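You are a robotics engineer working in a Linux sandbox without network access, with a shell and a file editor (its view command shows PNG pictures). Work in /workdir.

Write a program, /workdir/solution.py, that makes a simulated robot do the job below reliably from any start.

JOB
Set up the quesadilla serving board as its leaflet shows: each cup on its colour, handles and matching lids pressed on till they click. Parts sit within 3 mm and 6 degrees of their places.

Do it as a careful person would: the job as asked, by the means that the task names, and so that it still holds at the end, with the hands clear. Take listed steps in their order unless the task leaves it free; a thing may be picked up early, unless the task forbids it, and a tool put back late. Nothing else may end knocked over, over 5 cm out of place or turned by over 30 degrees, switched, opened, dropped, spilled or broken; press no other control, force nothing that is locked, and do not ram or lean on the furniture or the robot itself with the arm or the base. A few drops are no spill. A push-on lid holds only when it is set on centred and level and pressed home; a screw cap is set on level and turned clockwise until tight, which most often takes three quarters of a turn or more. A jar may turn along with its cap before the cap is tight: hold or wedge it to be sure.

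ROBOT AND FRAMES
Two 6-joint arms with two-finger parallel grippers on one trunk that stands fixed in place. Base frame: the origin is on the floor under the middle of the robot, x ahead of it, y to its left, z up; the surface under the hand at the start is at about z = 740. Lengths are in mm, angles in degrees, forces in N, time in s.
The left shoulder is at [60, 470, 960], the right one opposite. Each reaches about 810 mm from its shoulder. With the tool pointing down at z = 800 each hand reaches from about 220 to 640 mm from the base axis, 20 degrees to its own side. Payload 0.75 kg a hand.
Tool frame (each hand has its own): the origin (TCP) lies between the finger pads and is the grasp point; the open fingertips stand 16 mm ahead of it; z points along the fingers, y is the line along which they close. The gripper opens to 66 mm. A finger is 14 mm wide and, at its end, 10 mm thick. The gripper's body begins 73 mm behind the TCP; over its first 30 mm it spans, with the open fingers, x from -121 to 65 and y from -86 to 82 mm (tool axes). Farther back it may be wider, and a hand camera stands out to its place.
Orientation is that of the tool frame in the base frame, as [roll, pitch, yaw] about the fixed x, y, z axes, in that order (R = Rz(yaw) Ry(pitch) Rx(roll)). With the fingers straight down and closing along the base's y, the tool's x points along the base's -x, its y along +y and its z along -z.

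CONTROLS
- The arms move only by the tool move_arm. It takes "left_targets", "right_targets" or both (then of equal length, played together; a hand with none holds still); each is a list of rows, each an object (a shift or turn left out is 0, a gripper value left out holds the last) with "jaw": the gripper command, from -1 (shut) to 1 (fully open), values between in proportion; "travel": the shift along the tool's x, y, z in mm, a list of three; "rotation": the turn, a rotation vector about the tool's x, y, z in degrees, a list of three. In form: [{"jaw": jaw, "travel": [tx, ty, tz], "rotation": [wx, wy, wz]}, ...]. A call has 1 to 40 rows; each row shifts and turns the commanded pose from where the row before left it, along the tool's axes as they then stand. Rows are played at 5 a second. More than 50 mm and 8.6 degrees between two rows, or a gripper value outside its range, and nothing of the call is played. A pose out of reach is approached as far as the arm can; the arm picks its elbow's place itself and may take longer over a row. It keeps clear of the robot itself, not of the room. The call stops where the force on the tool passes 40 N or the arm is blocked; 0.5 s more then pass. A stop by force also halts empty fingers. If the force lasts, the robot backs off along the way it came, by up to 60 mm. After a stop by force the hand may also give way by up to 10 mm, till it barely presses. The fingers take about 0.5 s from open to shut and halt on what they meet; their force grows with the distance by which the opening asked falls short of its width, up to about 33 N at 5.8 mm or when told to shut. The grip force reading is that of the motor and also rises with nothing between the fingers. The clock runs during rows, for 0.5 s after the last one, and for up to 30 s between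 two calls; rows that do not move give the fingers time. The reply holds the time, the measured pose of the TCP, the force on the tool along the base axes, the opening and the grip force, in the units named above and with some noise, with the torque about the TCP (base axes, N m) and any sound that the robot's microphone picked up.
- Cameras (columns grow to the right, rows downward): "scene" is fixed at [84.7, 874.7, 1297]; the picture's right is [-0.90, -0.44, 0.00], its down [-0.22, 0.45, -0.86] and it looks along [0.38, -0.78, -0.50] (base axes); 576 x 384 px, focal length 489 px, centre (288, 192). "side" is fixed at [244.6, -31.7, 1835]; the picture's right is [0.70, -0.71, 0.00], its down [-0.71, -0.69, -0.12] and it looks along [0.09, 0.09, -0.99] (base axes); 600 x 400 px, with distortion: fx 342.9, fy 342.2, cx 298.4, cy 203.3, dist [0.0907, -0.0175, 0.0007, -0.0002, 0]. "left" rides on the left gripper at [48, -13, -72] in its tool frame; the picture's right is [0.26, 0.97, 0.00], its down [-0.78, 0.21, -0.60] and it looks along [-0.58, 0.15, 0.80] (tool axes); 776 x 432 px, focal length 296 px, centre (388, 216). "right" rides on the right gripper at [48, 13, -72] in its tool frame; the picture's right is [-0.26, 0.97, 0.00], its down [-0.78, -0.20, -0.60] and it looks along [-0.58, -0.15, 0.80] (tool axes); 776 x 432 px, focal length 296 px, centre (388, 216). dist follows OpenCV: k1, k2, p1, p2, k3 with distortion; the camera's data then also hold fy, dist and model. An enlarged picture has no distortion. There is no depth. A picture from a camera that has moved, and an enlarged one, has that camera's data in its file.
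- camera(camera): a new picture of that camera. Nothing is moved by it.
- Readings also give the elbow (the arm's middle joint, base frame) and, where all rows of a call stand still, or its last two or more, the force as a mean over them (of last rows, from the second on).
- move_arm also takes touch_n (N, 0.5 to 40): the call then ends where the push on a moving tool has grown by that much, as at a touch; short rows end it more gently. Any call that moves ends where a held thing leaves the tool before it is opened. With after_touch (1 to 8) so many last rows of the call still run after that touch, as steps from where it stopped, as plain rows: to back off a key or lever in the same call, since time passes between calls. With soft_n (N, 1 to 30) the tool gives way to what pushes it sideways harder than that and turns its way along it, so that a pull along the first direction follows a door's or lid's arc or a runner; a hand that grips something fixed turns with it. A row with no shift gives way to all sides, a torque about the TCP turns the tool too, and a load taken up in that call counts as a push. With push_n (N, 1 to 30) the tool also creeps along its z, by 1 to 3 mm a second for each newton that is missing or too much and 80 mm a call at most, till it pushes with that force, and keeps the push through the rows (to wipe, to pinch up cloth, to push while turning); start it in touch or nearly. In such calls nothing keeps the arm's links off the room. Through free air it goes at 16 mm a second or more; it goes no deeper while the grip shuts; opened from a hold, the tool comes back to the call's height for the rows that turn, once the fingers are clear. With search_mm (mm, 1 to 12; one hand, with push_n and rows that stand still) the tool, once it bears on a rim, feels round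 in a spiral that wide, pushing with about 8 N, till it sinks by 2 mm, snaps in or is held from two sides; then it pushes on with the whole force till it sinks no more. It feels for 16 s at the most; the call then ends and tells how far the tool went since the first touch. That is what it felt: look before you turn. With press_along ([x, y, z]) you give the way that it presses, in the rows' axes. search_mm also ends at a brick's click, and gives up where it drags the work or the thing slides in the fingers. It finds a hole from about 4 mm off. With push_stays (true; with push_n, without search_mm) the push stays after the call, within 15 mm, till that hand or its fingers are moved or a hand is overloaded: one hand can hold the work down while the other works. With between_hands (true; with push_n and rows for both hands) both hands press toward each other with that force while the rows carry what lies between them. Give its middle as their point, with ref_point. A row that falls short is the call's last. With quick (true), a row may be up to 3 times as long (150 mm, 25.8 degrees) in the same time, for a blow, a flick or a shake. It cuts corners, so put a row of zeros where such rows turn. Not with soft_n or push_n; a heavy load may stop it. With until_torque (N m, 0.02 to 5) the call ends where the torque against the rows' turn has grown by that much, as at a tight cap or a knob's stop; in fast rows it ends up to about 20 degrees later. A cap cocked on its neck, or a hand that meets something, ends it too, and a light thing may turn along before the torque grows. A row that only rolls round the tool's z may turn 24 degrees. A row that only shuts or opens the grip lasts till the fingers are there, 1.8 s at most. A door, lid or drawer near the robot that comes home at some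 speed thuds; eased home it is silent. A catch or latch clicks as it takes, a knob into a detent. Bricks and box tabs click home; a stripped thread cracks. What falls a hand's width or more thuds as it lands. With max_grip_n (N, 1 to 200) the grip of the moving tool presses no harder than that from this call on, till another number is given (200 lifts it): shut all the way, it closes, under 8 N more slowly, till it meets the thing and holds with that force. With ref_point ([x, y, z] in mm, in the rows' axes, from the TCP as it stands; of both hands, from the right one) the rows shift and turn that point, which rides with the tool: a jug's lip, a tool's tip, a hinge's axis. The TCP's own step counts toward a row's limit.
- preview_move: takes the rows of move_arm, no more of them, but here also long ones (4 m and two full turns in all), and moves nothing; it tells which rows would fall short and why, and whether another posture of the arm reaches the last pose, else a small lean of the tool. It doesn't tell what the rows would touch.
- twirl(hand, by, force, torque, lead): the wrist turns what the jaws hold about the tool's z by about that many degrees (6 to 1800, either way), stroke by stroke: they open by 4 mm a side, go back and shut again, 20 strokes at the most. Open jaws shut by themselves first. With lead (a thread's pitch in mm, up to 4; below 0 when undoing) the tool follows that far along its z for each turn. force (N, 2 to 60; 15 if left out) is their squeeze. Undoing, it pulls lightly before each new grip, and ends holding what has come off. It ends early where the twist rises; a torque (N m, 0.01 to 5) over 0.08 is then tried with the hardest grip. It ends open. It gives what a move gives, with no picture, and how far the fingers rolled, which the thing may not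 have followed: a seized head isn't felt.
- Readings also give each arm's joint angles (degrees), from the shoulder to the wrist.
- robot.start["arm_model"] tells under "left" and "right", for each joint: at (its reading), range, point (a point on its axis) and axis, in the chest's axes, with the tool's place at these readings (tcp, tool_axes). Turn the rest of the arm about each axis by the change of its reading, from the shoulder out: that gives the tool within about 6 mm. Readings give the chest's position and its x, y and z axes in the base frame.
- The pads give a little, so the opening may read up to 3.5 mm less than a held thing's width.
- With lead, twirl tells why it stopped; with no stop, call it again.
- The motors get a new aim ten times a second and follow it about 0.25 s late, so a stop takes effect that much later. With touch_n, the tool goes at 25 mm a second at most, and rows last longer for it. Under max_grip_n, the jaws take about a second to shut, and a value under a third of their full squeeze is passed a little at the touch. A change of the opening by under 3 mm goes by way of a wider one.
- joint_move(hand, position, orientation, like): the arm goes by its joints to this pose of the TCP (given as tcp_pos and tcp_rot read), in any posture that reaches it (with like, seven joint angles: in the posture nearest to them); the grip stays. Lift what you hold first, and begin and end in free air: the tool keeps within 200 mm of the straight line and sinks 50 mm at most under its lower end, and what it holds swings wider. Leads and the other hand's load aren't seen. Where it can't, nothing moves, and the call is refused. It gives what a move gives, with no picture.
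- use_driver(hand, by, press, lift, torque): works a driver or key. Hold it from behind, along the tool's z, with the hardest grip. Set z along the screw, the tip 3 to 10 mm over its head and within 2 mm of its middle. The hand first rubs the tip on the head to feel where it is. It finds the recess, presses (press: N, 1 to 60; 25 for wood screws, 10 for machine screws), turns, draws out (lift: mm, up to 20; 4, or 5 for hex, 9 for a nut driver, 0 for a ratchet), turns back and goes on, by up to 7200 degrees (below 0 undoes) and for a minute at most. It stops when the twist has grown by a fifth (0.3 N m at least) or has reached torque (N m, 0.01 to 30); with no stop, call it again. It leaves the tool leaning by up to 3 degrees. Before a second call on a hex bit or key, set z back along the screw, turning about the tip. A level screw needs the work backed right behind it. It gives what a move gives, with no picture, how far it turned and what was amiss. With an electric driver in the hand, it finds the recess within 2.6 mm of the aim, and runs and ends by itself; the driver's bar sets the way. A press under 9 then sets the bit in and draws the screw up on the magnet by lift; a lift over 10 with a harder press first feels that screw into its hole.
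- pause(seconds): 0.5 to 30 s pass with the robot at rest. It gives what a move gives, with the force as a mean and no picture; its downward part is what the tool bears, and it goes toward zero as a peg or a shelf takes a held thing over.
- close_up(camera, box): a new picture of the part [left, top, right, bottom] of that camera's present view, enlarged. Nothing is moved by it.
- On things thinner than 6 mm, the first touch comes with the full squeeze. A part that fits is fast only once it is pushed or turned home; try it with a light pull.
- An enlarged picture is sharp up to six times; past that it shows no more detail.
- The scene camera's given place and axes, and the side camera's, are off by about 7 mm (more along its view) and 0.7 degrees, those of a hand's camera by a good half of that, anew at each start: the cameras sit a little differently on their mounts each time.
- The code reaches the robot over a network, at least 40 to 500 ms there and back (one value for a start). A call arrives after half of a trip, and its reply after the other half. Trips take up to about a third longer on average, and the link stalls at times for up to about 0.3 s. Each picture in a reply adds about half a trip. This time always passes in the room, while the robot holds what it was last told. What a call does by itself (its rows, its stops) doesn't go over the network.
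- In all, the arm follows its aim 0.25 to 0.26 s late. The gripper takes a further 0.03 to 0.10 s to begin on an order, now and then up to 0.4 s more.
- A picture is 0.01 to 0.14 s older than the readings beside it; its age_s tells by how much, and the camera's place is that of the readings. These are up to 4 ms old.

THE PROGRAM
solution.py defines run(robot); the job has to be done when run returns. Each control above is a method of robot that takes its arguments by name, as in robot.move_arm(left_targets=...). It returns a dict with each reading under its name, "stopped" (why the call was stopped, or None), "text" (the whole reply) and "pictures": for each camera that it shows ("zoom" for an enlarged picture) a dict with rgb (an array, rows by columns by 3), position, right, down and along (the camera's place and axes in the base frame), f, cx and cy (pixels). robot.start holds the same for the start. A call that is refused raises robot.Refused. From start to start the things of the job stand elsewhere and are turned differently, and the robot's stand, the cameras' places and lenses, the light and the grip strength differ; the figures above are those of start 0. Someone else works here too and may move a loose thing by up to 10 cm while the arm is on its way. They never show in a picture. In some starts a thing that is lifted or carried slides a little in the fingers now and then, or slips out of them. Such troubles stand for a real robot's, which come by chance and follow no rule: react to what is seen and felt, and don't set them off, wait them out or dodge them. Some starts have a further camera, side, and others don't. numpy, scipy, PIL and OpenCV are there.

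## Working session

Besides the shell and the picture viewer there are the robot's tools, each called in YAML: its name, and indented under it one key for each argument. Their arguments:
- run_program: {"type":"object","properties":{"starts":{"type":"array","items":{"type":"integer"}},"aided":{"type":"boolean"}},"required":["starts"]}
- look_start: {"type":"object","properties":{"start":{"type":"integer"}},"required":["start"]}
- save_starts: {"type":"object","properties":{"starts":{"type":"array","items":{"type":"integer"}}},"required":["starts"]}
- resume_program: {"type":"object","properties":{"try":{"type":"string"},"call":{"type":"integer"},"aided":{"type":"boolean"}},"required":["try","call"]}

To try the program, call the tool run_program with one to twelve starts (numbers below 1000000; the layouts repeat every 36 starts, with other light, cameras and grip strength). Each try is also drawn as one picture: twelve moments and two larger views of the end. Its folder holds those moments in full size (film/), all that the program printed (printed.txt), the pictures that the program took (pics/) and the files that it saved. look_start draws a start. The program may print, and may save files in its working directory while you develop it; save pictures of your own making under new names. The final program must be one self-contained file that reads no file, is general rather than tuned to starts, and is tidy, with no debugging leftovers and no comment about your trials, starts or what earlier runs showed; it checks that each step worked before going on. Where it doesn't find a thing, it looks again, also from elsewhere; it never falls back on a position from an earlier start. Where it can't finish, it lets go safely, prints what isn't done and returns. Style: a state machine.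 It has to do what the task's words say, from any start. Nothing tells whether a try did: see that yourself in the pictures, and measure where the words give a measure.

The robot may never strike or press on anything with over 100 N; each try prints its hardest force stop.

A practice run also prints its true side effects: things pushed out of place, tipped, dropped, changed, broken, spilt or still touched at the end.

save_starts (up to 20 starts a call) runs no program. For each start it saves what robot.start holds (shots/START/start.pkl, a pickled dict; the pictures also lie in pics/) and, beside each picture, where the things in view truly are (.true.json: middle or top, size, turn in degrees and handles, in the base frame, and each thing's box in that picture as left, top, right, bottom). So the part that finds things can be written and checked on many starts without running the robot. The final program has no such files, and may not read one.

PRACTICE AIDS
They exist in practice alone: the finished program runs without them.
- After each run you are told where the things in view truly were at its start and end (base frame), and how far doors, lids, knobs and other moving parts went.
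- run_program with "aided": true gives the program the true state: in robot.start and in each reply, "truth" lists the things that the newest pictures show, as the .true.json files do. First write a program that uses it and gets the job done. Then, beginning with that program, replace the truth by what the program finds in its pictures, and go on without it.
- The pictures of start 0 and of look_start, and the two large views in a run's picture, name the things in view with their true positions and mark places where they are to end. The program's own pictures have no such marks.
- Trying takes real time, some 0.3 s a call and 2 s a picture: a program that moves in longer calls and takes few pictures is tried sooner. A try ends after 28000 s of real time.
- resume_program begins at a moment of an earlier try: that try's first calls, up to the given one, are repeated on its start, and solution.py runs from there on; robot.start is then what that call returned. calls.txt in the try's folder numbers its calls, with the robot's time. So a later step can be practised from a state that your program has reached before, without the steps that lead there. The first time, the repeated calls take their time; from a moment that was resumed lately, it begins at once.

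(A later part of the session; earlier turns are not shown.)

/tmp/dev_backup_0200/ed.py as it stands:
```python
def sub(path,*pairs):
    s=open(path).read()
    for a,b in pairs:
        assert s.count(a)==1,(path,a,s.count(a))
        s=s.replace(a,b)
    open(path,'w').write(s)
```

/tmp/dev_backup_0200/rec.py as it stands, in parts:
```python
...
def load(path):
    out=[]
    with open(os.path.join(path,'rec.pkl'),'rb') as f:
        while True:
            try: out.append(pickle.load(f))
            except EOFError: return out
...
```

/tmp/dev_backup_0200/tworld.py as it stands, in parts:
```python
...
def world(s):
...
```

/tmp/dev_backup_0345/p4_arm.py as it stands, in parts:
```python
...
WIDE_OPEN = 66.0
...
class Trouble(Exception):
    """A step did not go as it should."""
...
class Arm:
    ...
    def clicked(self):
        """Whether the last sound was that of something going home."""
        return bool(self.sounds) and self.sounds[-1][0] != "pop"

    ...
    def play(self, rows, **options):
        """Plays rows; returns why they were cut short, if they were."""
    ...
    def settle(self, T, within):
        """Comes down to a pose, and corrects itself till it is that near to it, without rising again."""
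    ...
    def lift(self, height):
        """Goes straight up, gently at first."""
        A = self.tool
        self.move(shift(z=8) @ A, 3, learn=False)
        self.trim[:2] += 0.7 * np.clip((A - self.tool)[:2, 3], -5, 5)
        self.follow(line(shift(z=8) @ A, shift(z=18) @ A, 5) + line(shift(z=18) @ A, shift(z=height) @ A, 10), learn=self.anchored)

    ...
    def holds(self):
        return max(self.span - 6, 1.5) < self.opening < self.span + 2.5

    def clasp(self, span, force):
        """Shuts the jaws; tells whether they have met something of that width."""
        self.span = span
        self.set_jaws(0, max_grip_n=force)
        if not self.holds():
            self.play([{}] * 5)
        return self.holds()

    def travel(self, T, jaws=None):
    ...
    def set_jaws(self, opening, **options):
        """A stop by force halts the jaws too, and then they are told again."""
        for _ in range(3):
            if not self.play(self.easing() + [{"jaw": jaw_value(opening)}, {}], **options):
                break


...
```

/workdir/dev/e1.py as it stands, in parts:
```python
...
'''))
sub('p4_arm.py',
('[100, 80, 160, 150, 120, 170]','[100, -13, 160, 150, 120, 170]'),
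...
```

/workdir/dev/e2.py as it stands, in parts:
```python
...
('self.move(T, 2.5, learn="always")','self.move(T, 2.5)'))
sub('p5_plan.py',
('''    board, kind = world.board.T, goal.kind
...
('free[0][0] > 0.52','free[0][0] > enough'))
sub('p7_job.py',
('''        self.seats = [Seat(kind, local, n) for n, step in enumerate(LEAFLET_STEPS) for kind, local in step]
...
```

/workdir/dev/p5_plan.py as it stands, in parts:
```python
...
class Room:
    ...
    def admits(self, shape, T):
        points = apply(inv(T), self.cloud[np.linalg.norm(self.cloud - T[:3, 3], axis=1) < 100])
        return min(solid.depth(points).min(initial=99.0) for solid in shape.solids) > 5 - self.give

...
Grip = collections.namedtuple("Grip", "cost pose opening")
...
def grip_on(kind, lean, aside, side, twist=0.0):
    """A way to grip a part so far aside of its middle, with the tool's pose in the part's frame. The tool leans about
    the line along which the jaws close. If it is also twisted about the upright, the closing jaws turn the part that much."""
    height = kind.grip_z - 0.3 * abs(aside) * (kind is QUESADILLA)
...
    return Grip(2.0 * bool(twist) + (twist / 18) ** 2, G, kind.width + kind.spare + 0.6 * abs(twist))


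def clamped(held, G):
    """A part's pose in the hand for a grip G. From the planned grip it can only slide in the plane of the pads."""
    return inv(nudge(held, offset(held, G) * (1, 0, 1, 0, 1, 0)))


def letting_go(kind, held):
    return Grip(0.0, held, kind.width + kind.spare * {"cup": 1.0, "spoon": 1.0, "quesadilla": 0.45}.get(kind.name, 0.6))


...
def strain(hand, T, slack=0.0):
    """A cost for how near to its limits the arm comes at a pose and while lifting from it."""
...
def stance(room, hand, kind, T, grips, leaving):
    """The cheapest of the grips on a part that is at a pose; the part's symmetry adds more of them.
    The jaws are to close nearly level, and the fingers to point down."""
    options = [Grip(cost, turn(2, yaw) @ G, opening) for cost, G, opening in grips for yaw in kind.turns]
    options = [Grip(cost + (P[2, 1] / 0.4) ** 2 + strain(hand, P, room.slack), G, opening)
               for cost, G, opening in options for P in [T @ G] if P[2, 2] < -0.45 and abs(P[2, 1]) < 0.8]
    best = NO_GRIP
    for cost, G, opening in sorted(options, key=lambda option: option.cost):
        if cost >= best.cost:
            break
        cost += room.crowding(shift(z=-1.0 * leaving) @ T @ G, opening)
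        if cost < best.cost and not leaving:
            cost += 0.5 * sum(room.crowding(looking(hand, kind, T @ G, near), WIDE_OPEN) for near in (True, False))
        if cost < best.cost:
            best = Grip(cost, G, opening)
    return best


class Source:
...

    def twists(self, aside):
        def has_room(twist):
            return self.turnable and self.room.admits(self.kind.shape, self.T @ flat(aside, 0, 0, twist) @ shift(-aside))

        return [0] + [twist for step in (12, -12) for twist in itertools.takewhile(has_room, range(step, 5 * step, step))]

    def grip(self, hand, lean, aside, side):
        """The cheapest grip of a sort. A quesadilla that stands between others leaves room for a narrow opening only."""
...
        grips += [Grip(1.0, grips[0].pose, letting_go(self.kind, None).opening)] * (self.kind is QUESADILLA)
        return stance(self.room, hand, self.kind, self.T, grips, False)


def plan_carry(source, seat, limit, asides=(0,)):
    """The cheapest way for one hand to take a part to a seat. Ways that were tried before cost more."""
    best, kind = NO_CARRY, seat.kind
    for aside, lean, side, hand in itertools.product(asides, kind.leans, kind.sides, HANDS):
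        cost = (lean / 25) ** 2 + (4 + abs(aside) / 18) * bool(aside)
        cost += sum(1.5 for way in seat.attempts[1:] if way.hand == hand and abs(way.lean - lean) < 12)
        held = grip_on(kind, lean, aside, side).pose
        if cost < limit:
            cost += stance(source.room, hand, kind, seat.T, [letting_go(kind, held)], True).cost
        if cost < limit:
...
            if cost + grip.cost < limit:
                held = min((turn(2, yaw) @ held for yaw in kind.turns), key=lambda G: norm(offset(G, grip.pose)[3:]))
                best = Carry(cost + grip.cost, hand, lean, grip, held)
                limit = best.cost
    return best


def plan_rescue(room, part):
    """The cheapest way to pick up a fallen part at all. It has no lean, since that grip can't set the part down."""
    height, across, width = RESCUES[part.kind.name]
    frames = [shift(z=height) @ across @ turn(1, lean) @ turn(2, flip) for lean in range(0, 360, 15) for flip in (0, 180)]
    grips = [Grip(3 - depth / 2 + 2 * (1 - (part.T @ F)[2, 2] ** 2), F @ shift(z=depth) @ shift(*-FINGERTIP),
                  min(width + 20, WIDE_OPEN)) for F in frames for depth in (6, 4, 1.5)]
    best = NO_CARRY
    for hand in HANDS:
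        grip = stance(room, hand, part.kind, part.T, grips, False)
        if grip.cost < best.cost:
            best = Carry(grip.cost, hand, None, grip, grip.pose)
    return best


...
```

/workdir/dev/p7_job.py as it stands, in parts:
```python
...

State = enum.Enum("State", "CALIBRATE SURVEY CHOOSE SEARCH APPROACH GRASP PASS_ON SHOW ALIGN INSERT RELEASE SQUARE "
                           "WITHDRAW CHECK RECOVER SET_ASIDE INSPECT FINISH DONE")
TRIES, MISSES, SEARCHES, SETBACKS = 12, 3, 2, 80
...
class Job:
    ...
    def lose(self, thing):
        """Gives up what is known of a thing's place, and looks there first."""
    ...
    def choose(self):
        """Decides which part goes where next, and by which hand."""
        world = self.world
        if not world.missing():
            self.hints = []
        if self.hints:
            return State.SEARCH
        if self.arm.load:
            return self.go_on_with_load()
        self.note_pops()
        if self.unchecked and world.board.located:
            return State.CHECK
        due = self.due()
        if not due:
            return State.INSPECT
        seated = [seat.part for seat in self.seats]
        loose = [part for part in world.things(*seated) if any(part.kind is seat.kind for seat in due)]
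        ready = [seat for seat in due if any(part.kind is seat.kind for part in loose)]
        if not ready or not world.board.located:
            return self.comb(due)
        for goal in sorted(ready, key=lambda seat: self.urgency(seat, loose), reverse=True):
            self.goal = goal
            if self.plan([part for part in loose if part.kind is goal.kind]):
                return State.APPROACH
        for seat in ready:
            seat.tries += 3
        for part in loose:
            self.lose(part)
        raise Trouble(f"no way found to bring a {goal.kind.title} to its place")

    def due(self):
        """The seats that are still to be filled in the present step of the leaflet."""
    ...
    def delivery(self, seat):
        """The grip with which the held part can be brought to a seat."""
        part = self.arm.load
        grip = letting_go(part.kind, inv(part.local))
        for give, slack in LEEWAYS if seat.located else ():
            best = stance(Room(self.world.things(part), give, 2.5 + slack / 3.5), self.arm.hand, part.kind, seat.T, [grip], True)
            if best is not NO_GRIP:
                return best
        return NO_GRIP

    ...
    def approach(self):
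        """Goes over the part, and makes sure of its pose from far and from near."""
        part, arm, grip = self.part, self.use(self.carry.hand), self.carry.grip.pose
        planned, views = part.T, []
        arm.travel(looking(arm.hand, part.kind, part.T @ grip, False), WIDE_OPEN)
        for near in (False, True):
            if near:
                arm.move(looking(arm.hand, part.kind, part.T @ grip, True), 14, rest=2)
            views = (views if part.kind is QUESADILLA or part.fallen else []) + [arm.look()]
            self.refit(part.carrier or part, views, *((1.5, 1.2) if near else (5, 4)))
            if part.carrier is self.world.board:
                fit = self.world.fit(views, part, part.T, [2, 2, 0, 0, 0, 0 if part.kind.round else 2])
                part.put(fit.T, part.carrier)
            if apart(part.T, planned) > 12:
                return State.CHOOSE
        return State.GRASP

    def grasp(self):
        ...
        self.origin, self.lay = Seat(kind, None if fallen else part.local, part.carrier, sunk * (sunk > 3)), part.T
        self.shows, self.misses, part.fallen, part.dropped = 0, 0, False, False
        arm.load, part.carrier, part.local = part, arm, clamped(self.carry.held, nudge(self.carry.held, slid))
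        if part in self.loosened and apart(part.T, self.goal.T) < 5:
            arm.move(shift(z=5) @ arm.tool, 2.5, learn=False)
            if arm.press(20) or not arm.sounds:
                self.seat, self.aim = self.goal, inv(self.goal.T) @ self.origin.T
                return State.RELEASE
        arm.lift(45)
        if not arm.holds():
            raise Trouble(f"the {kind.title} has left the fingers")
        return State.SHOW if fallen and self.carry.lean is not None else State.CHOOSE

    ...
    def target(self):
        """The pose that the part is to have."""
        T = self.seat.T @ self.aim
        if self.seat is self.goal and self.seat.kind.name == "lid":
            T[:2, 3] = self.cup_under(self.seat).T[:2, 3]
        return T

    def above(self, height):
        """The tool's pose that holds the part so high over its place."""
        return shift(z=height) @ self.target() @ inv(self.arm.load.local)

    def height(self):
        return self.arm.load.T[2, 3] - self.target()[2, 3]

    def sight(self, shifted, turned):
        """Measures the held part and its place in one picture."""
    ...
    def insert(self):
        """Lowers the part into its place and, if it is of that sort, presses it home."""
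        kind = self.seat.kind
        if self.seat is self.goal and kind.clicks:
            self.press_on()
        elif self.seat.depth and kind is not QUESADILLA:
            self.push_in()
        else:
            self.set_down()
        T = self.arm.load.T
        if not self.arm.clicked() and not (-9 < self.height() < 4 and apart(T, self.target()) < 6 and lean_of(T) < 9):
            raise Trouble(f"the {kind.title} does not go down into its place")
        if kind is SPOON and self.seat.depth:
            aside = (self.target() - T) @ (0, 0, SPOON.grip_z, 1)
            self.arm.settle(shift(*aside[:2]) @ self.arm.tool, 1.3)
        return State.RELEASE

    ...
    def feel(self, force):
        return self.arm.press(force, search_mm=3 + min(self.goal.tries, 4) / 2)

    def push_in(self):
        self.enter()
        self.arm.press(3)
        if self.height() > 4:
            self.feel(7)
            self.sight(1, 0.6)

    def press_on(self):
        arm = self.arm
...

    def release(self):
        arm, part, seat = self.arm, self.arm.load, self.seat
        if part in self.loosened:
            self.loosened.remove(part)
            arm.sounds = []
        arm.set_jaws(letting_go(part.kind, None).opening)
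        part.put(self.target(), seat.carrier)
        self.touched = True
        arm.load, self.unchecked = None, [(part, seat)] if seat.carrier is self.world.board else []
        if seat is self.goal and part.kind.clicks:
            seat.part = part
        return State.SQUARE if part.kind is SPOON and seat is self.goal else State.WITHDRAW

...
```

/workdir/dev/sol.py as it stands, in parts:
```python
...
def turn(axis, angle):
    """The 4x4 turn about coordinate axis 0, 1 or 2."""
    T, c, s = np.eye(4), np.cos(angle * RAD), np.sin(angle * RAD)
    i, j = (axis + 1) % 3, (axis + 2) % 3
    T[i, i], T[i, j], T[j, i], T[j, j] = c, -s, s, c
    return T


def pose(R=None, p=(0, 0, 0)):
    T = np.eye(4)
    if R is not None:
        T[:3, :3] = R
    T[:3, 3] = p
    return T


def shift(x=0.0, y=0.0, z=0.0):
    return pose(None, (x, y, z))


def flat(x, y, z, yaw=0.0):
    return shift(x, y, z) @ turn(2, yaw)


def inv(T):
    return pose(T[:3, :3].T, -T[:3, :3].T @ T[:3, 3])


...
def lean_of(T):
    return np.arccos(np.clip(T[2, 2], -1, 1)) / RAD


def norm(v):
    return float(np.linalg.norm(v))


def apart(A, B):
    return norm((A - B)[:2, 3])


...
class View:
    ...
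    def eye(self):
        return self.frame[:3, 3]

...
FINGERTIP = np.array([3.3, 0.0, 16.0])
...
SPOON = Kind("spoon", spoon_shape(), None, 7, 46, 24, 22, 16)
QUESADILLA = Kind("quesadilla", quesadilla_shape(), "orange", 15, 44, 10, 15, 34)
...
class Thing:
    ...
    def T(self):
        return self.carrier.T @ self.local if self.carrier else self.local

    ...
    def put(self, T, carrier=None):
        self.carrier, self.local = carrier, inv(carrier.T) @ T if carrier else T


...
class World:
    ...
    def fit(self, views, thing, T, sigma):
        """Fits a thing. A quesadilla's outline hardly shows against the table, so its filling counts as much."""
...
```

```bash
cd /workdir/dev; cat > e.py <<'E'
from ed import sub
sub('p4_arm.py',
('''        """Shuts the jaws; tells whether they have met something of that width."""''',
 '''        """Shuts the jaws; tells whether they have met something of that width, and not only its edge."""'''),
('''            self.play([{}] * 5)
        return self.holds()
''','''            self.play([{}] * 5)
        return self.holds() and self.opening > 0.65 * span
'''))
sub('p5_plan.py',
('''def clamped(held, G):''','''def alike(kind, grip):
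    """A grip, and those that the part's symmetry makes of it."""
    return [grip._replace(pose=turn(2, yaw) @ grip.pose) for yaw in kind.turns]


def clamped(held, G):'''),
('''    """The cheapest of the grips on a part that is at a pose; the part's symmetry adds more of them.
    The jaws are to close nearly level, and the fingers to point down."""
    options = [Grip(cost, turn(2, yaw) @ G, opening) for cost, G, opening in grips for yaw in kind.turns]
    options = [Grip(cost + (P[2, 1] / 0.4) ** 2 + strain(hand, P, room.slack), G, opening)
               for cost, G, opening in options for''','''    """The cheapest of the grips on a part that is at a pose. The jaws are to close nearly level, and the fingers to point down."""
    options = [Grip(cost + (P[2, 1] / 0.4) ** 2 + strain(hand, P, room.slack), G, opening)
               for cost, G, opening in grips for'''),
('''    def twists(self, aside):
        def has_room(twist):
            return self.turnable and self.room.admits(self.kind.shape, self.T @ flat(aside, 0, 0, twist) @ shift(-aside))
''','''    def twists(self, pivot):
        def has_room(twist):
            return self.turnable and self.room.admits(self.kind.shape, self.T @ flat(pivot, 0, 0, twist) @ shift(-pivot))
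'''),
('''        grips = [grip_on(self.kind, lean, aside, side, twist) for twist in self.twists(aside)]
        grips += [Grip(1.0, grips[0].pose, letting_go(self.kind, None).opening)] * (self.kind is QUESADILLA)
        return stance(self.room, hand, self.kind, self.T, grips, False)''',
'''        kind = self.kind
        grips = [grip_on(kind, lean, pivot, side + yaw, twist)
                 for yaw in kind.turns for pivot in [-aside if yaw else aside] for twist in self.twists(pivot)]
        if kind is QUESADILLA:
            grips += alike(kind, letting_go(kind, grips[0].pose)._replace(cost=1.0))
        return stance(self.room, hand, kind, self.T, grips, False)'''),
('''seat.T, [letting_go(kind, held)], True).cost''','''seat.T, alike(kind, letting_go(kind, held)), True).cost'''),
('''    grips = [Grip(3 - depth / 2 + 2 * (1 - (part.T @ F)[2, 2] ** 2), F @ shift(z=depth) @ shift(*-FINGERTIP),
                  min(width + 20, WIDE_OPEN)) for F in frames for depth in (6, 4, 1.5)]
''','''    frames = [turn(2, yaw) @ F for F in frames for yaw in part.kind.turns]
    grips = [Grip(3 - depth / 2 + 2 * (1 - (part.T @ F)[2, 2] ** 2), F @ shift(z=depth) @ shift(*-FINGERTIP),
                  min(width + 20, WIDE_OPEN)) for F in frames for depth in (6, 4, 1.5)]
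'''))
sub('p7_job.py',
('''        grip = letting_go(part.kind, inv(part.local))
''','''        grips = alike(part.kind, letting_go(part.kind, inv(part.local)))
'''),
('''seat.T, [grip], True)''','''seat.T, grips, True)'''),
('''                fit = self.world.fit(views, part, part.T, [2, 2, 0, 0, 0, 0 if part.kind.round else 2])
                part.put(fit.T, part.carrier)
''','''                spread = [0.5, 0.5, 0, 2, 2, 2] if part.kind is SPOON else [2, 2, 0, 0, 0, 0 if part.kind.round else 2]
                part.put(self.world.fit(views, part, part.T, spread).T, part.carrier)
'''),
('''            self.lose(part)
            raise Trouble(f"the fingers missed the {kind.title}")
        slid,''','''            self.lose(part)
            arm.set_jaws(grip.opening)
            raise Trouble(f"the fingers missed the {kind.title}")
        slid,'''),
('''        arm.lift(45)
''','''        if kind is SPOON and self.seat is self.goal and norm(part.T[:3, 3] - self.goal.T[:3, 3]) < 4:
            return State.STRAIGHTEN
        arm.lift(45)
'''),
('''SHOW ALIGN INSERT RELEASE SQUARE "
                           "WITHDRAW CHECK''','''SHOW ALIGN INSERT STRAIGHTEN "
                           "RELEASE SQUARE WITHDRAW CHECK'''),
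('''        T = self.arm.load.T
        if not self.arm.clicked() and not (-9 < self.height() < 4 and apart(T, self.target()) < 6 and lean_of(T) < 9):
            raise Trouble(f"the {kind.title} does not go down into its place")
''','''        T, reach = self.arm.load.T, 9 if kind is SPOON else 6
        down = -9 < self.height() < 4 and apart(T, self.target()) < reach and lean_of(T) < 9
        if not (self.arm.clicked() or down and self.arm.holds()):
            raise Trouble(f"the {kind.title} does not go down into its place")
'''),
('''            self.feel(7)
            self.sight(1, 0.6)
''','''            self.feel(7)
            if self.seat.kind is not SPOON:
                self.sight(1, 0.6)
'''),
('''    def release(self):
''','''    def straighten(self):
        """Sets a spoon upright that leans in its hole, without taking it out."""
        self.aim = np.eye(4)
        self.arm.settle(self.above(0), 1.0)
        return State.RELEASE

    def release(self):
'''))
E
python e.py; grep -n "def grip_on" -A8 p5_plan.py
```

```text
48:def grip_on(kind, lean, aside, side, twist=0.0):
49-    """A way to grip a part so far aside of its middle, with the tool's pose in the part's frame. The tool leans about
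50-    the line along which the jaws close. If it is also twisted about the upright, the closing jaws turn the part that much."""
51-    height = kind.grip_z - 0.3 * abs(aside) * (kind is QUESADILLA)
52-    G = flat(aside, 0, height, side + twist) @ turn(1, -lean) @ pose(DOWN) @ inv(PADS)
53-    return Grip(2.0 * bool(twist) + (twist / 18) ** 2, G, kind.width + kind.spare + 0.6 * abs(twist))
54-
55-
56-def alike(kind, grip):
```

```bash
cd /workdir/dev && ls && wc -l p[0-9]_*.py && cat build.py
```

```text
__pycache__
a1.py
b1.py
b2.py
base.py
build.py
c1.py
c2.py
cmdlog.py
cs.py
data.py
dbg.py
devlog.py
ds.py
e.py
e1.py
e2.py
e3.py
ed.py
fds.py
fitdim.py
fl.py
j2.py
j3.py
j4.py
j5.py
joints.py
l1.py
lg.sh
mo.py
mock.py
mode.py
old
p1_geom.py
p2_shapes.py
p3_seeing.py
p4_arm.py
p5_plan.py
p6_world.py
p7_job.py
q1.py
q2.py
q3.py
q4.py
q5.py
rec.py
replay.py
s1.py
s2.py
sc.py
shapes_fit.py
snaps.py
sol.py
t10.py
t11.py
t12.py
t13.py
t14.py
t15.py
t16.py
t17.py
t18.py
t19.py
t20.py
t21.py
t22.py
t23.py
t24.py
t25.py
t26.py
t27.py
t28.py
t29.py
t30.py
t31.py
t32.py
t4.py
t5.py
t6.py
t7.py
t8.py
t9.py
tw2.py
tw3.py
tworld.py
v0.py
x1.py
x2.py
x3.py
x4.py
   467 p1_geom.py
   169 p2_shapes.py
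   303 p3_seeing.py
   243 p4_arm.py
   200 p5_plan.py
   182 p6_world.py
   700 p7_job.py
  2264 total
import glob,sys
src=''.join(open(f).read() for f in sorted(glob.glob('/workdir/dev/p[0-9]_*.py')))
open('/workdir/dev/sol.py','w').write(src)
if len(sys.argv)>1:
    foot='' if sys.argv[1]=='final' else '\n\nimport sys; sys.path.insert(0,"/workdir/dev")\n'+open('/workdir/dev/'+sys.argv[1]).read()
    open('/workdir/solution.py','w').write(src+foot)
print(len(src.splitlines()),'lines')
```

```bash
cd /workdir/dev && cat p5_plan.py
```

```text
# ---------------------------------------------------------------- planning grips

LEEWAYS = ((0.0, 0.0), (0.0, 2.0), (3.0, 3.5))


class Room:
    """The things as obstacles for the hand. The fingers may nudge a part aside by the give,
    and the joints may use up the slack of the margin that is kept from their limits."""

    def __init__(self, things, give, slack):
        self.give, self.slack = give, slack
        self.cloud = np.vstack([apply(thing.T, thing.kind.shape.skin) for thing in things])
        self.slabs = [(thing.kind.shape.solids[0], inv(thing.T)) for thing in things if thing.kind in (BOARD, RACK)]

    def gap(self, solids, points, corners, give=0.0):
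        gaps = [solid.depth(points).min(initial=99.0) + give for solid in solids] + [corners[:, 2].min() - TABLE_Z]
        return min(gaps + [slab_.depth(apply(back, corners)).min() for slab_, back in self.slabs])

    def admits(self, shape, T):
        points = apply(inv(T), self.cloud[np.linalg.norm(self.cloud - T[:3, 3], axis=1) < 100])
        return min(solid.depth(points).min(initial=99.0) for solid in shape.solids) > 5 - self.give

    def crowding(self, T, opening):
        """A cost for how near the fingers and the hand's body come to things."""
        points = apply(inv(T), self.cloud[np.linalg.norm(self.cloud - T[:3, 3], axis=1) < 190])
        mirrored = np.c_[points[:, 0], np.abs(points[:, 1]) - opening / 2, points[:, 2]]
        finger = self.gap(FINGER, mirrored[np.abs(points[:, 0]) < 45], apply(T, fingers(round(opening)).corners), self.give)
        corners = apply(T, np.vstack([solid.corners for solid in HAND_BODY]))
        body = self.gap(HAND_BODY, points[points[:, 2] < -45], corners)
        if finger < 0.5 or body < 3:
            return np.inf
        at_leaflet = (corners[:, 0] - 0.3 * (corners[:, 2] - TABLE_Z)).max() - 700
        return (6 * ramp(finger, 6, 0) ** 2 + 6 * ramp(body, 16, 2) ** 2 + 8 * ramp(at_leaflet, 0, 50) ** 2
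                + 3 * ramp(corners[:, 2].min(), 785, 755))


Grip = collections.namedtuple("Grip", "cost pose opening")
Carry = collections.namedtuple("Carry", "cost hand lean grip held")
NO_GRIP, NO_CARRY = Grip(np.inf, None, None), Carry(np.inf, None, None, None, None)
PADS = shift(*FINGERTIP - (0, 0, 7))
# How a part that lies on the table is gripped: at what point of its z, along which line (y, turned so), and its width there.
RESCUES = {"handle": (32, turn(0, 90), 12), "divider": (23, turn(0, 90), 46), "cup": (22, np.eye(4), 51),
           "lid": (7, np.eye(4), 54), "spoon": (18, turn(2, 90), 7), "quesadilla": (26, turn(0, 90), 50)}


def grip_on(kind, lean, aside, side, twist=0.0):
    """A way to grip a part so far aside of its middle, with the tool's pose in the part's frame. The tool leans about
    the line along which the jaws close. If it is also twisted about the upright, the closing jaws turn the part that much."""
    height = kind.grip_z - 0.3 * abs(aside) * (kind is QUESADILLA)
    G = flat(aside, 0, height, side + twist) @ turn(1, -lean) @ pose(DOWN) @ inv(PADS)
    return Grip(2.0 * bool(twist) + (twist / 18) ** 2, G, kind.width + kind.spare + 0.6 * abs(twist))


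def alike(kind, grip):
    """A grip, and those that the part's symmetry makes of it."""
    return [grip._replace(pose=turn(2, yaw) @ grip.pose) for yaw in kind.turns]


def clamped(held, G):
    """A part's pose in the hand for a grip G. From the planned grip it can only slide in the plane of the pads."""
    return inv(nudge(held, offset(held, G) * (1, 0, 1, 0, 1, 0)))


def letting_go(kind, held):
    return Grip(0.0, held, kind.width + kind.spare * {"cup": 1.0, "spoon": 1.0, "quesadilla": 0.45}.get(kind.name, 0.6))


def looking(hand, kind, T, near):
    """Where the tool halts to look at what it is to grip at pose T. From far it sees both ends of a quesadilla."""
    up, back, aside = (14, 18, 0) if near else (20, 50, 30 * (kind is QUESADILLA))
    return drawn_in(hand, shift(z=up) @ T @ shift(x=aside, z=-back))


def strain(hand, T, slack=0.0):
    """A cost for how near to its limits the arm comes at a pose and while lifting from it."""
    if not (can_reach(hand, T, slack) and can_reach(hand, shift(z=45) @ T, slack)
            and within_limits(inverse(hand, drawn_in(hand, shift(z=105) @ T)), 3.0 + slack)):
        return np.inf
    q = inverse(hand, T)
    return (3 * ramp(norm(wrist(hand, T)), 540, REACH) ** 2 + 8 * ramp(q[1], -19, -7) ** 2
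            + (q[3] / 110) ** 4 + ramp(q[4], 40, 12) + (q[5] / 150) ** 4)


def stance(room, hand, kind, T, grips, leaving):
    """The cheapest of the grips on a part that is at a pose. The jaws are to close nearly level, and the fingers to point down."""
    options = [Grip(cost + (P[2, 1] / 0.4) ** 2 + strain(hand, P, room.slack), G, opening)
               for cost, G, opening in grips for P in [T @ G] if P[2, 2] < -0.45 and abs(P[2, 1]) < 0.8]
    best = NO_GRIP
    for cost, G, opening in sorted(options, key=lambda option: option.cost):
        if cost >= best.cost:
            break
        cost += room.crowding(shift(z=-1.0 * leaving) @ T @ G, opening)
        if cost < best.cost and not leaving:
            cost += 0.5 * sum(room.crowding(looking(hand, kind, T @ G, near), WIDE_OPEN) for near in (True, False))
        if cost < best.cost:
            best = Grip(cost, G, opening)
    return best


class Source:
    """A part that is to be taken. If it stands free on the table, the jaws may turn it as far as it has room."""

    def __init__(self, room, part):
        self.room, self.kind, self.T = room, part.kind, part.T
        self.turnable = not (part.carrier or part.fallen or part.kind.round or isinstance(part, Seat))
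        self.grip, self.twists = functools.lru_cache(None)(self.grip), functools.lru_cache(None)(self.twists)

    def twists(self, pivot):
        def has_room(twist):
            return self.turnable and self.room.admits(self.kind.shape, self.T @ flat(pivot, 0, 0, twist) @ shift(-pivot))

        return [0] + [twist for step in (12, -12) for twist in itertools.takewhile(has_room, range(step, 5 * step, step))]

    def grip(self, hand, lean, aside, side):
        """The cheapest grip of a sort. A quesadilla that stands between others leaves room for a narrow opening only."""
        kind = self.kind
        grips = [grip_on(kind, lean, pivot, side + yaw, twist)
                 for yaw in kind.turns for pivot in [-aside if yaw else aside] for twist in self.twists(pivot)]
        if kind is QUESADILLA:
            grips += alike(kind, letting_go(kind, grips[0].pose)._replace(cost=1.0))
        return stance(self.room, hand, kind, self.T, grips, False)


def plan_carry(source, seat, limit, asides=(0,)):
    """The cheapest way for one hand to take a part to a seat. Ways that were tried before cost more."""
    best, kind = NO_CARRY, seat.kind
    for aside, lean, side, hand in itertools.product(asides, kind.leans, kind.sides, HANDS):
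        cost = (lean / 25) ** 2 + (4 + abs(aside) / 18) * bool(aside)
        cost += sum(1.5 for way in seat.attempts[1:] if way.hand == hand and abs(way.lean - lean) < 12)
        held = grip_on(kind, lean, aside, side).pose
        if cost < limit:
            cost += stance(source.room, hand, kind, seat.T, alike(kind, letting_go(kind, held)), True).cost
        if cost < limit:
            grip = source.grip(hand, lean, aside, side)
            if cost + grip.cost < limit:
                held = min((turn(2, yaw) @ held for yaw in kind.turns), key=lambda G: norm(offset(G, grip.pose)[3:]))
                best = Carry(cost + grip.cost, hand, lean, grip, held)
                limit = best.cost
    return best


def plan_rescue(room, part):
    """The cheapest way to pick up a fallen part at all. It has no lean, since that grip can't set the part down."""
    height, across, width = RESCUES[part.kind.name]
    frames = [shift(z=height) @ across @ turn(1, lean) @ turn(2, flip) for lean in range(0, 360, 15) for flip in (0, 180)]
    frames = [turn(2, yaw) @ F for F in frames for yaw in part.kind.turns]
    grips = [Grip(3 - depth / 2 + 2 * (1 - (part.T @ F)[2, 2] ** 2), F @ shift(z=depth) @ shift(*-FINGERTIP),
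                  min(width + 20, WIDE_OPEN)) for F in frames for depth in (6, 4, 1.5)]
    best = NO_CARRY
    for hand in HANDS:
        grip = stance(room, hand, part.kind, part.T, grips, False)
        if grip.cost < best.cost:
            best = Carry(grip.cost, hand, None, grip, grip.pose)
    return best


def plan_passing(giver, part):
    """Where a hand is to hold out a part, and a grip in which the other hand can take it and set it down."""
    kind, taker, place = part.kind, OTHER[giver.hand], shift(400, 0, 950)
    hand = Kind("hand", Shape(fingers(round(giver.opening)).solids + HAND_BODY))
    room = Room([Thing(hand, place @ inv(part.local))], -4.0, 0.0)
    asides = (0,) if kind.round or kind is SPOON else (22, -22)
    opening = min(kind.width + 22, WIDE_OPEN)
    grips = [turn(2, yaw) @ grip_on(kind, lean, aside, side).pose
             for aside, lean, side, yaw in itertools.product(asides, kind.leans, kind.sides, kind.turns) if abs(lean) <= 40]

    def closeness(G):
        bodies = norm(apply(G, (0, 0, -110)) - apply(inv(part.local), (0, 0, -110)))
        return room.crowding(place @ G, opening) + room.crowding(place @ G @ shift(z=-35), WIDE_OPEN) - bodies / 15

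    def awkwardness(T, G):
        tools = {giver.hand: T @ inv(part.local), taker: T @ G}
        return sum(strain(hand, P) + 3 * ramp(P[2, 2], -0.6, 0.3) ** 2 + 3 * ramp(P[1, 2] * SIDE[hand], -0.5, 0.2) ** 2
                   for hand, P in tools.items())

    poses = [place @ pose(R) for R in Rotation.from_quat(np.random.default_rng(0).normal(size=(1200, 4))).as_matrix()]
    options = [(closeness(G), G) for G in grips]
    options = [(cost + awkwardness(T, G), T, G) for cost, G in sorted(options, key=lambda option: option[0])[:4] for T in poses]
    cost, T, G = min(options, key=lambda option: option[0])
    return T, Grip(cost, G, opening)


def plan_move(sources, goal, stops, early=False):
    """Which of the parts to take, how, and where to: to the goal, or first to a stop from which it can be passed on.
    One that is taken before its turn can only go to a stop."""
    best, cost, detour = (None, None, None), np.inf, 3 if goal.kind is SPOON else 5
    for part, source in () if early else sources.items():
        carry = plan_carry(source, goal, cost)
        if carry.hand:
            best, cost = (part, carry, goal), carry.cost
    for part, source in sources.items():
        for stop in stops if cost == np.inf or cost > detour + 4 and part.carrier is not goal.carrier else ():
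            onward = plan_carry(Source(source.room, stop), goal, cost - detour)
            if onward.hand:
                carry = plan_carry(source, stop, cost - detour - onward.cost, part.kind.asides)
                if carry.hand:
                    best, cost = (part, carry, stop), carry.cost + onward.cost + detour
    return best
```

```bash
cd /workdir/dev && sed -n 1,360p p7_job.py
```

```text
# ---------------------------------------------------------------- the job

State = enum.Enum("State", "CALIBRATE SURVEY CHOOSE SEARCH APPROACH GRASP PASS_ON SHOW ALIGN INSERT STRAIGHTEN "
                           "RELEASE SQUARE WITHDRAW CHECK RECOVER SET_ASIDE INSPECT FINISH DONE")
TRIES, MISSES, SEARCHES, SETBACKS = 12, 3, 2, 80
CALIBRATION_SIGHTS = ((230, -50, 5), (220, 0, 35), (200, 100, 15), (210, 45, 28), (190, 10, 12))
SURVEY_SIGHTS = ((620, 70, 0), (640, 270, 0), (480, 290, 0), (330, 270, 0), (430, 250, 90))


class Job:
    """The state machine. Each state is a method that returns the next state."""

    def __init__(self, robot):
        self.robot, self.world = robot, World()
        self.arms = {hand: Arm(robot, hand) for hand in HANDS}
        self.arm = self.arms["right"]
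        self.seats = [Seat(kind, local, self.world.board, kind.depth, n)
                      for n, step in enumerate(LEAFLET_STEPS) for kind, local in step]
        self.pictures, self.hints, self.unchecked, self.loosened = [], [], [], set()
        self.goal = self.seat = self.origin = self.part = self.carry = self.aim = self.witness = self.lay = None
        self.calibrated = self.touched = False
        self.setbacks = self.inspections = self.shows = self.misses = 0
        self.failed = None

    def run(self):
        state = State.CALIBRATE
        while state is not State.DONE:
            try:
                state = self.step(state)
            except Exception as trouble:
                print(f"{state.name}: {trouble}")
                self.setbacks, self.failed = self.setbacks + 1, state
                state = State.DONE if state is State.FINISH else State.RECOVER if self.setbacks < SETBACKS else State.FINISH

    def step(self, state):
        return getattr(self, state.name.lower())()

    # ---- looking

    def use(self, hand):
        """Makes room for one arm by parking the other."""
        if self.arm.hand != hand:
            try:
                self.arm.travel(parked(self.arm.hand))
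            finally:
                self.switch()
        return self.arm

    def switch(self):
        """Goes on with the other arm, and leaves this one where it is."""
        other = self.arms[OTHER[self.arm.hand]]
        other.take({**self.arm.reply, "text": ""})
        other.lose_command()
        self.arm = other

    def peer(self, point, distance, yaw=0.0, lean=0.0):
        """A view of a point from the hand in use, if it can reach a place for that."""
        arm = self.arm
        T = peering(arm.hand, point, distance, yaw, lean)
        if T is None:
            return None
        arm.travel(T, None if arm.load else WIDE_OPEN)
        view = arm.look()
        view.blockers += [(arm.load.kind.shape, arm.load.T)] if arm.load else []
        return view

    def lose(self, thing):
        """Gives up what is known of a thing's place, and looks there first."""
        self.hints.insert(0, thing.T[:3, 3])
        if thing is self.world.board:
            self.world.board_yaw = yaw_of(thing.T)
        seats = [Seat(thing.kind, thing.local, thing.carrier)]
        if thing is self.arm.load:
            seats = [self.origin, self.seat] + [seat for seat in self.seats if seat.kind is thing.kind and not seat.kind.clicks]
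        thing.haunts = [seat for seat in seats if seat.carrier]
        thing.dropped, thing.fallen = thing is self.arm.load or thing.fallen, False
        thing.carrier = thing.local = None

    def refit(self, thing, views, shifted, turned):
        """Corrects the pose of a thing on the table by some views, or finds that it has gone."""
        fitting = self.world.fit_fallen if thing.fallen else self.world.fit_standing
        fit = fitting(views, thing, thing.T, shifted, turned)
        if fit.support < FOUND + 0.1:
            wide = fitting(views, thing, thing.T, shifted + 5, turned + 3)
            fit = wide if wide.support > max(fit.support + 0.12, FOUND + 0.05) else fit
        allowance = 0.06 if thing is self.world.board or thing.fallen else 0.13 * (thing.kind.name == "cup")
        allowance -= 0.15 * (fit.share < 0.15 and apart(fit.T, thing.T) > 6)
        if fit.support > FOUND - allowance - 0.03 * min(self.world.doubts(thing.kind, thing.T), 3):
            thing.put(fit.T)
        elif fit.seen > 30 or shifted > 2 and not self.arm.load:
            self.world.mistaken.append((thing.kind, thing.T))
            self.lose(thing)
            raise Trouble(f"the {thing.kind.title} is not where it was")

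    def fit_load(self, views, slide, pivot=0.0):
        """How the held part sits between the fingers, if it may have slid by about so much and pivoted.
        A spoon may also have spun on its stem, which doesn't matter till it stands."""
        part, pads = self.arm.load, views[0].tool @ PADS
        T = pads @ turn(1, pivot) @ inv(PADS) @ clamped(self.carry.held, inv(part.local))
        rock = 0.8 if part.kind.round else 0.5
        spread = about(pads, T, [slide, 0.4, slide, rock, 1.4 * slide, rock])
        spread[5] *= not part.kind.round
        if part.kind is not SPOON:
            return self.world.fit(views, part, T, spread)
        fit = self.world.fit(views, part, T, np.c_[spread, (0, 0, 0, 0, 0, 6)])
        fit.T = fit.T @ turn(2, -offset(T, fit.T)[5])
        return fit

    def refit_load(self, view):
        """Corrects the held part's pose. Only of a handle or a divider can one view tell how it has slid."""
        part = self.arm.load
        if part.kind is QUESADILLA:
            if likeness(self.witness, view, self.witness.tool @ part.local) < 0.95 - 0.12 * self.shows:
                raise Trouble("the quesadilla seems to have moved in the fingers")
            return
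        near, far = self.fit_load([view], 1.0), self.fit_load([view], 5.0)
        vague = part.kind not in (HANDLE, DIVIDER)
        fit = far if far.support > max(near.support + 0.1 + 0.15 * vague * self.shows, 0.5) else near
        if vague and moved(part.kind.shape, near.T, fit.T) > 2 or fit.support < 0.4 - 0.15 * self.shows:
            raise Trouble(f"the {part.kind.title} seems to have moved in the fingers")
        if fit.support > 0.35:
            part.put(fit.T, self.arm)

    # ---- finding the things

    def calibrate(self):
        """Finds the board and, by views of it from many sides, where each hand truly is."""
        self.pictures, sightings, board = [], [], None
        for hand in HANDS:
            arm, side = self.use(hand), SIDE[hand]
            first = (400, (40, 160, -80)[self.setbacks % 3], BOARD_Z) if board is None else board[:3, 3]
            for yaw in (45, -20, 90):
                if self.peer(first, 320, yaw * side, 14) and arm.calibration.fit_mount(arm.picture, round(arm.opening)):
                    break
            board = self.sight_board(arm.calibration.view(arm.picture, fingers(round(arm.opening))), board, sightings)
            for x, y, yaw in SURVEY_SIGHTS:
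                point = (x, board[1, 3] + y * side - 40 * (side < 0), TABLE_Z)
                if self.peer(point, 300, yaw * side - heading(hand, point), 8 * (x > 600)):
                    self.pictures.append((arm, arm.picture))
        self.world.board.put(board)
        self.calibrated = True
        return State.SURVEY

    def sight_board(self, view, board, sightings):
        """Adds the sightings of the arm in use, beginning with the given view; returns the board's pose."""
        arm, count, misses = self.arm, 0, 0
        for sight in (None,) + CALIBRATION_SIGHTS:
            view = self.peer(board[:3, 3], sight[0], sight[1] * SIDE[arm.hand], sight[2]) if sight else view
            if view:
                self.pictures.append((arm, arm.picture))
                fit = fit_board(view, board, 0.4) if count else spot_board(view, [] if board is None else [board])
                board = board if sightings else fit.T
                if fit.support < 0.6:
                    misses += 1
                else:
                    sightings.append(Sighting(arm.calibration, view, fit))
                    board, misfit = calibrate([each.calibration for each in self.arms.values()], sightings, board)
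                    count += 1
            if misses > 1 or count and misfit.max() > 3:
                raise Trouble("the views of the board do not agree")
        if count < 3:
            raise Trouble(f"the {arm.hand} hand sees too little of the board")
        return board

    def survey(self):
        """Finds the parts in the pictures taken so far."""
        views = [arm.calibration.view(picture, fingers(round(WIDE_OPEN))) for arm, picture in self.pictures]
        self.hints = self.world.survey(views)
        return State.CHOOSE

    def search(self):
        """Looks for the missing things at the next likely place."""
        x, y = self.hints.pop(0)[:2]
        if not self.arm.load and y * SIDE[self.arm.hand] < (-110 if x < 520 else -30):
            self.use("left" if y > 0 else "right")
        sights = ((330, -50, 10), (330, 50, 10))
        if any(thing.dropped for thing in self.world.missing()):
            sights = ((310, -80, 28), (310, -20, 0), (290, 0, 32), (310, 80, 28))
        views = [self.peer((x, y, TABLE_Z), *sight) for sight in sights]
        views = [view for view in views if view]
        if views:
            self.world.find(views, Plan(max(x - 260, 200), min(x + 260, 780), y - 260, y + 260, 3.0), 0.46)
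        return State.CHOOSE

    def comb(self, seats):
        """Plans a search of the whole table for what some seats lack, unless that has been done often enough."""
        for seat in seats:
            seat.searches += 1
        if seats[0].searches <= SEARCHES:
            places = [np.array([x, y]) for x in (370, 600) for y in range(-540, 541, 180)]
            self.world.mistaken = []
            for part in self.world.parts:
                part.dropped |= seats[0].searches == SEARCHES and part.local is None
            self.hints = sorted(places, key=lambda place: (place[1] * SIDE[self.arm.hand] < 0, abs(place[1])))
        return State.CHOOSE

    # ---- deciding

    def choose(self):
        """Decides which part goes where next, and by which hand."""
        world = self.world
        if not world.missing():
            self.hints = []
        if self.hints:
            return State.SEARCH
        if self.arm.load:
            return self.go_on_with_load()
        self.note_pops()
        if self.unchecked and world.board.located:
            return State.CHECK
        due = self.due()
        if not due:
            return State.INSPECT
        seated = [seat.part for seat in self.seats]
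        loose = [part for part in world.things(*seated) if any(part.kind is seat.kind for seat in due)]
        ready = [seat for seat in due if any(part.kind is seat.kind for part in loose)]
        if not ready or not world.board.located:
            return self.comb(due)
        for goal in sorted(ready, key=lambda seat: self.urgency(seat, loose), reverse=True):
            self.goal = goal
            if self.plan([part for part in loose if part.kind is goal.kind]):
                return State.APPROACH
        for seat in ready:
            seat.tries += 3
        for part in loose:
            self.lose(part)
        raise Trouble(f"no way found to bring a {goal.kind.title} to its place")

    def due(self):
        """The seats that are still to be filled in the present step of the leaflet."""
        empty = [seat for seat in self.seats if not seat.part and self.is_open(seat)]
        return [seat for seat in empty if seat.step == empty[0].step]

    def urgency(self, seat, loose):
        """A seat comes first if a part sits badly in it, then if its part has fallen, then the farther it is."""
        gaps = [apart(seat.T, part.T) for part in loose]
        return seat.tries > 0 and min(gaps) < 12, any(part.fallen and part.kind is seat.kind for part in loose), sum(gaps)

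    def plan(self, loose):
        """Plans how to bring one of the loose parts to the goal; tells whether there is a way."""
        world, goal = self.world, self.goal
        loose = [part for part in loose if apart(part.T, goal.T) < 12] or loose
        groups = [[part] for part in loose if part.fallen] + [[part for part in loose if not part.fallen]]
        for parts, leeway in itertools.product(filter(None, groups), LEEWAYS):
            if self.plan_taking(parts, leeway) or self.plan_clearing(parts, leeway):
                return True
        return False

    def plan_taking(self, parts, leeway, *left_out):
        sources = {part: Source(Room(self.world.things(part, *left_out), *leeway), part) for part in parts}
        self.part, self.carry, self.seat = plan_move(sources, self.goal, self.stops(self.goal))
        if not self.part and parts[0].fallen:
            self.carry = plan_rescue(sources[parts[0]].room, parts[0])
            self.part, self.seat = self.carry.hand and parts[0], self.goal
        return bool(self.part)

    def plan_clearing(self, parts, leeway):
        """Plans to take away another loose part that is in the way of one of these."""
        others = [other for other in self.world.things(*parts) if other.kind.width and not other.carrier and not other.fallen]
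        for part, other in sorted(itertools.product(parts, others), key=lambda pair: apart(pair[0].T, pair[1].T)):
            if apart(part.T, other.T) < 170 and self.plan_taking([part], leeway, other):
                goal = next(seat for seat in self.seats if seat.kind is other.kind and not seat.part)
                stops = [stop for stop in self.stops(goal) if not stop.carrier and apart(stop.T, part.T) > 200]
                sources = {other: Source(Room(self.world.things(other), *leeway), other)}
                self.part, self.carry, self.seat = plan_move(sources, goal, stops, goal.step > self.goal.step)
                if self.part:
                    self.goal.tries, self.goal = self.goal.tries + 1, goal
                    return True
        return False

    def note_pops(self):
        """A pop means that a pressed part near the hand may have come loose: it is to be pressed again."""
        for place in [place for sound, place in self.arm.sounds if sound == "pop"]:
            for seat in self.seats:
                if seat.kind.clicks and seat.part and seat.part.located and apart(seat.T, place) < 100:
                    self.loosened.add(seat.part)
                    seat.part, seat.tries = None, seat.tries + 1
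        self.arm.sounds = []

    def cup_under(self, seat):
        return next(other for other in self.seats if other.kind is CUPS[seat.kind.colour]).part

    def is_open(self, seat):
        """Whether a seat can be filled and has not been given up."""
        return seat.tries < TRIES and seat.searches <= SEARCHES and (seat.kind.name != "lid" or self.cup_under(seat))

    def stops(self, goal):
        """Free places where a part can be put down on its way to the goal."""
        kind, board, rack = goal.kind, self.world.board, self.world.rack
        stops = [Seat(kind, local, rack, RACK.height - local[2, 3]) for other, local in RACK_SEATS if other is kind]
        if kind in (DIVIDER, SPOON, QUESADILLA) and goal in self.due():
            stops += [seat for seat in self.seats if seat.kind is kind and seat is not goal]
        if kind.colour:
            stops += [Seat(kind, flat(u, v, 0, yaw), board) for u, v in ((-85, -72), (-85, 72), (-40, -72), (-40, 72))
                      for yaw in ((0,) if kind is not HANDLE else (0, 30, -30))]
            stops += [Seat(kind, T, None) for T in self.world.clearings(kind)]
        return [stop for stop in stops if stop.located and self.world.is_free(Thing(kind), stop.T, stop.carrier)]

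    def delivery(self, seat):
        """The grip with which the held part can be brought to a seat."""
        part = self.arm.load
        grips = alike(part.kind, letting_go(part.kind, inv(part.local)))
        for give, slack in LEEWAYS if seat.located else ():
            best = stance(Room(self.world.things(part), give, 2.5 + slack / 3.5), self.arm.hand, part.kind, seat.T, grips, True)
            if best is not NO_GRIP:
                return best
        return NO_GRIP

    def go_on_with_load(self):
        """Goes on with the held part. If its place can't be reached, or is missed again and again with this grip,
        it is put down at a stop, or put back."""
        goal, found = self.goal, self.world.board.located
        if not found and goal.searches <= SEARCHES:
            return self.comb([goal])
        if self.carry.lean is None:
            return State.PASS_ON if goal.tries < TRIES else State.SET_ASIDE
        others = [seat for seat in self.stops(goal) + [self.origin] if seat.located and moved(seat.kind.shape, seat.T, self.seat.T) > 1]
        seats = [self.seat] + others if self.misses < MISSES else others + [self.seat]
        for seat in seats if found and goal.tries < TRIES else [self.origin]:
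            grip = self.delivery(seat)
            if grip is not NO_GRIP and goal.tries < 2 * TRIES:
                if seat is not self.seat:
                    goal.tries, self.misses = goal.tries + 1, 0
                self.seat, self.aim = seat, grip.pose @ self.arm.load.local
                return State.SHOW if seat.kind is QUESADILLA and not self.shows else State.ALIGN
        return State.SET_ASIDE

    # ---- taking a part

    def approach(self):
        """Goes over the part, and makes sure of its pose from far and from near."""
        part, arm, grip = self.part, self.use(self.carry.hand), self.carry.grip.pose
        planned, views = part.T, []
        arm.travel(looking(arm.hand, part.kind, part.T @ grip, False), WIDE_OPEN)
        for near in (False, True):
            if near:
                arm.move(looking(arm.hand, part.kind, part.T @ grip, True), 14, rest=2)
            views = (views if part.kind is QUESADILLA or part.fallen else []) + [arm.look()]
            self.refit(part.carrier or part, views, *((1.5, 1.2) if near else (5, 4)))
            if part.carrier is self.world.board:
                spread = [0.5, 0.5, 0, 2, 2, 2] if part.kind is SPOON else [2, 2, 0, 0, 0, 0 if part.kind.round else 2]
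                part.put(self.world.fit(views, part, part.T, spread).T, part.carrier)
            if apart(part.T, planned) > 12:
                return State.CHOOSE
        return State.GRASP

    def grasp(self):
        arm, part, grip = self.arm, self.part, self.carry.grip
        kind, T = part.kind, part.T @ grip.pose
        self.seat.attempts += [self.carry] * (self.carry.lean is not None)
        up = UP - T[2, 1] * T[:3, 1]
        arm.move(shift(*12 * up) @ T @ shift(z=-8), 4, jaws=grip.opening, rest=2, max_grip_n=200)
        if abs(arm.opening - grip.opening) > 2:
            arm.set_jaws(grip.opening)
        if grip.opening < kind.width + 8:
            arm.settle(shift(*10 * up) @ T @ shift(z=-7), 0.8)
        arm.move(shift(*5 * up) @ T, 4)
        if (arm.tool - T)[2, 3] < 9.5:
```

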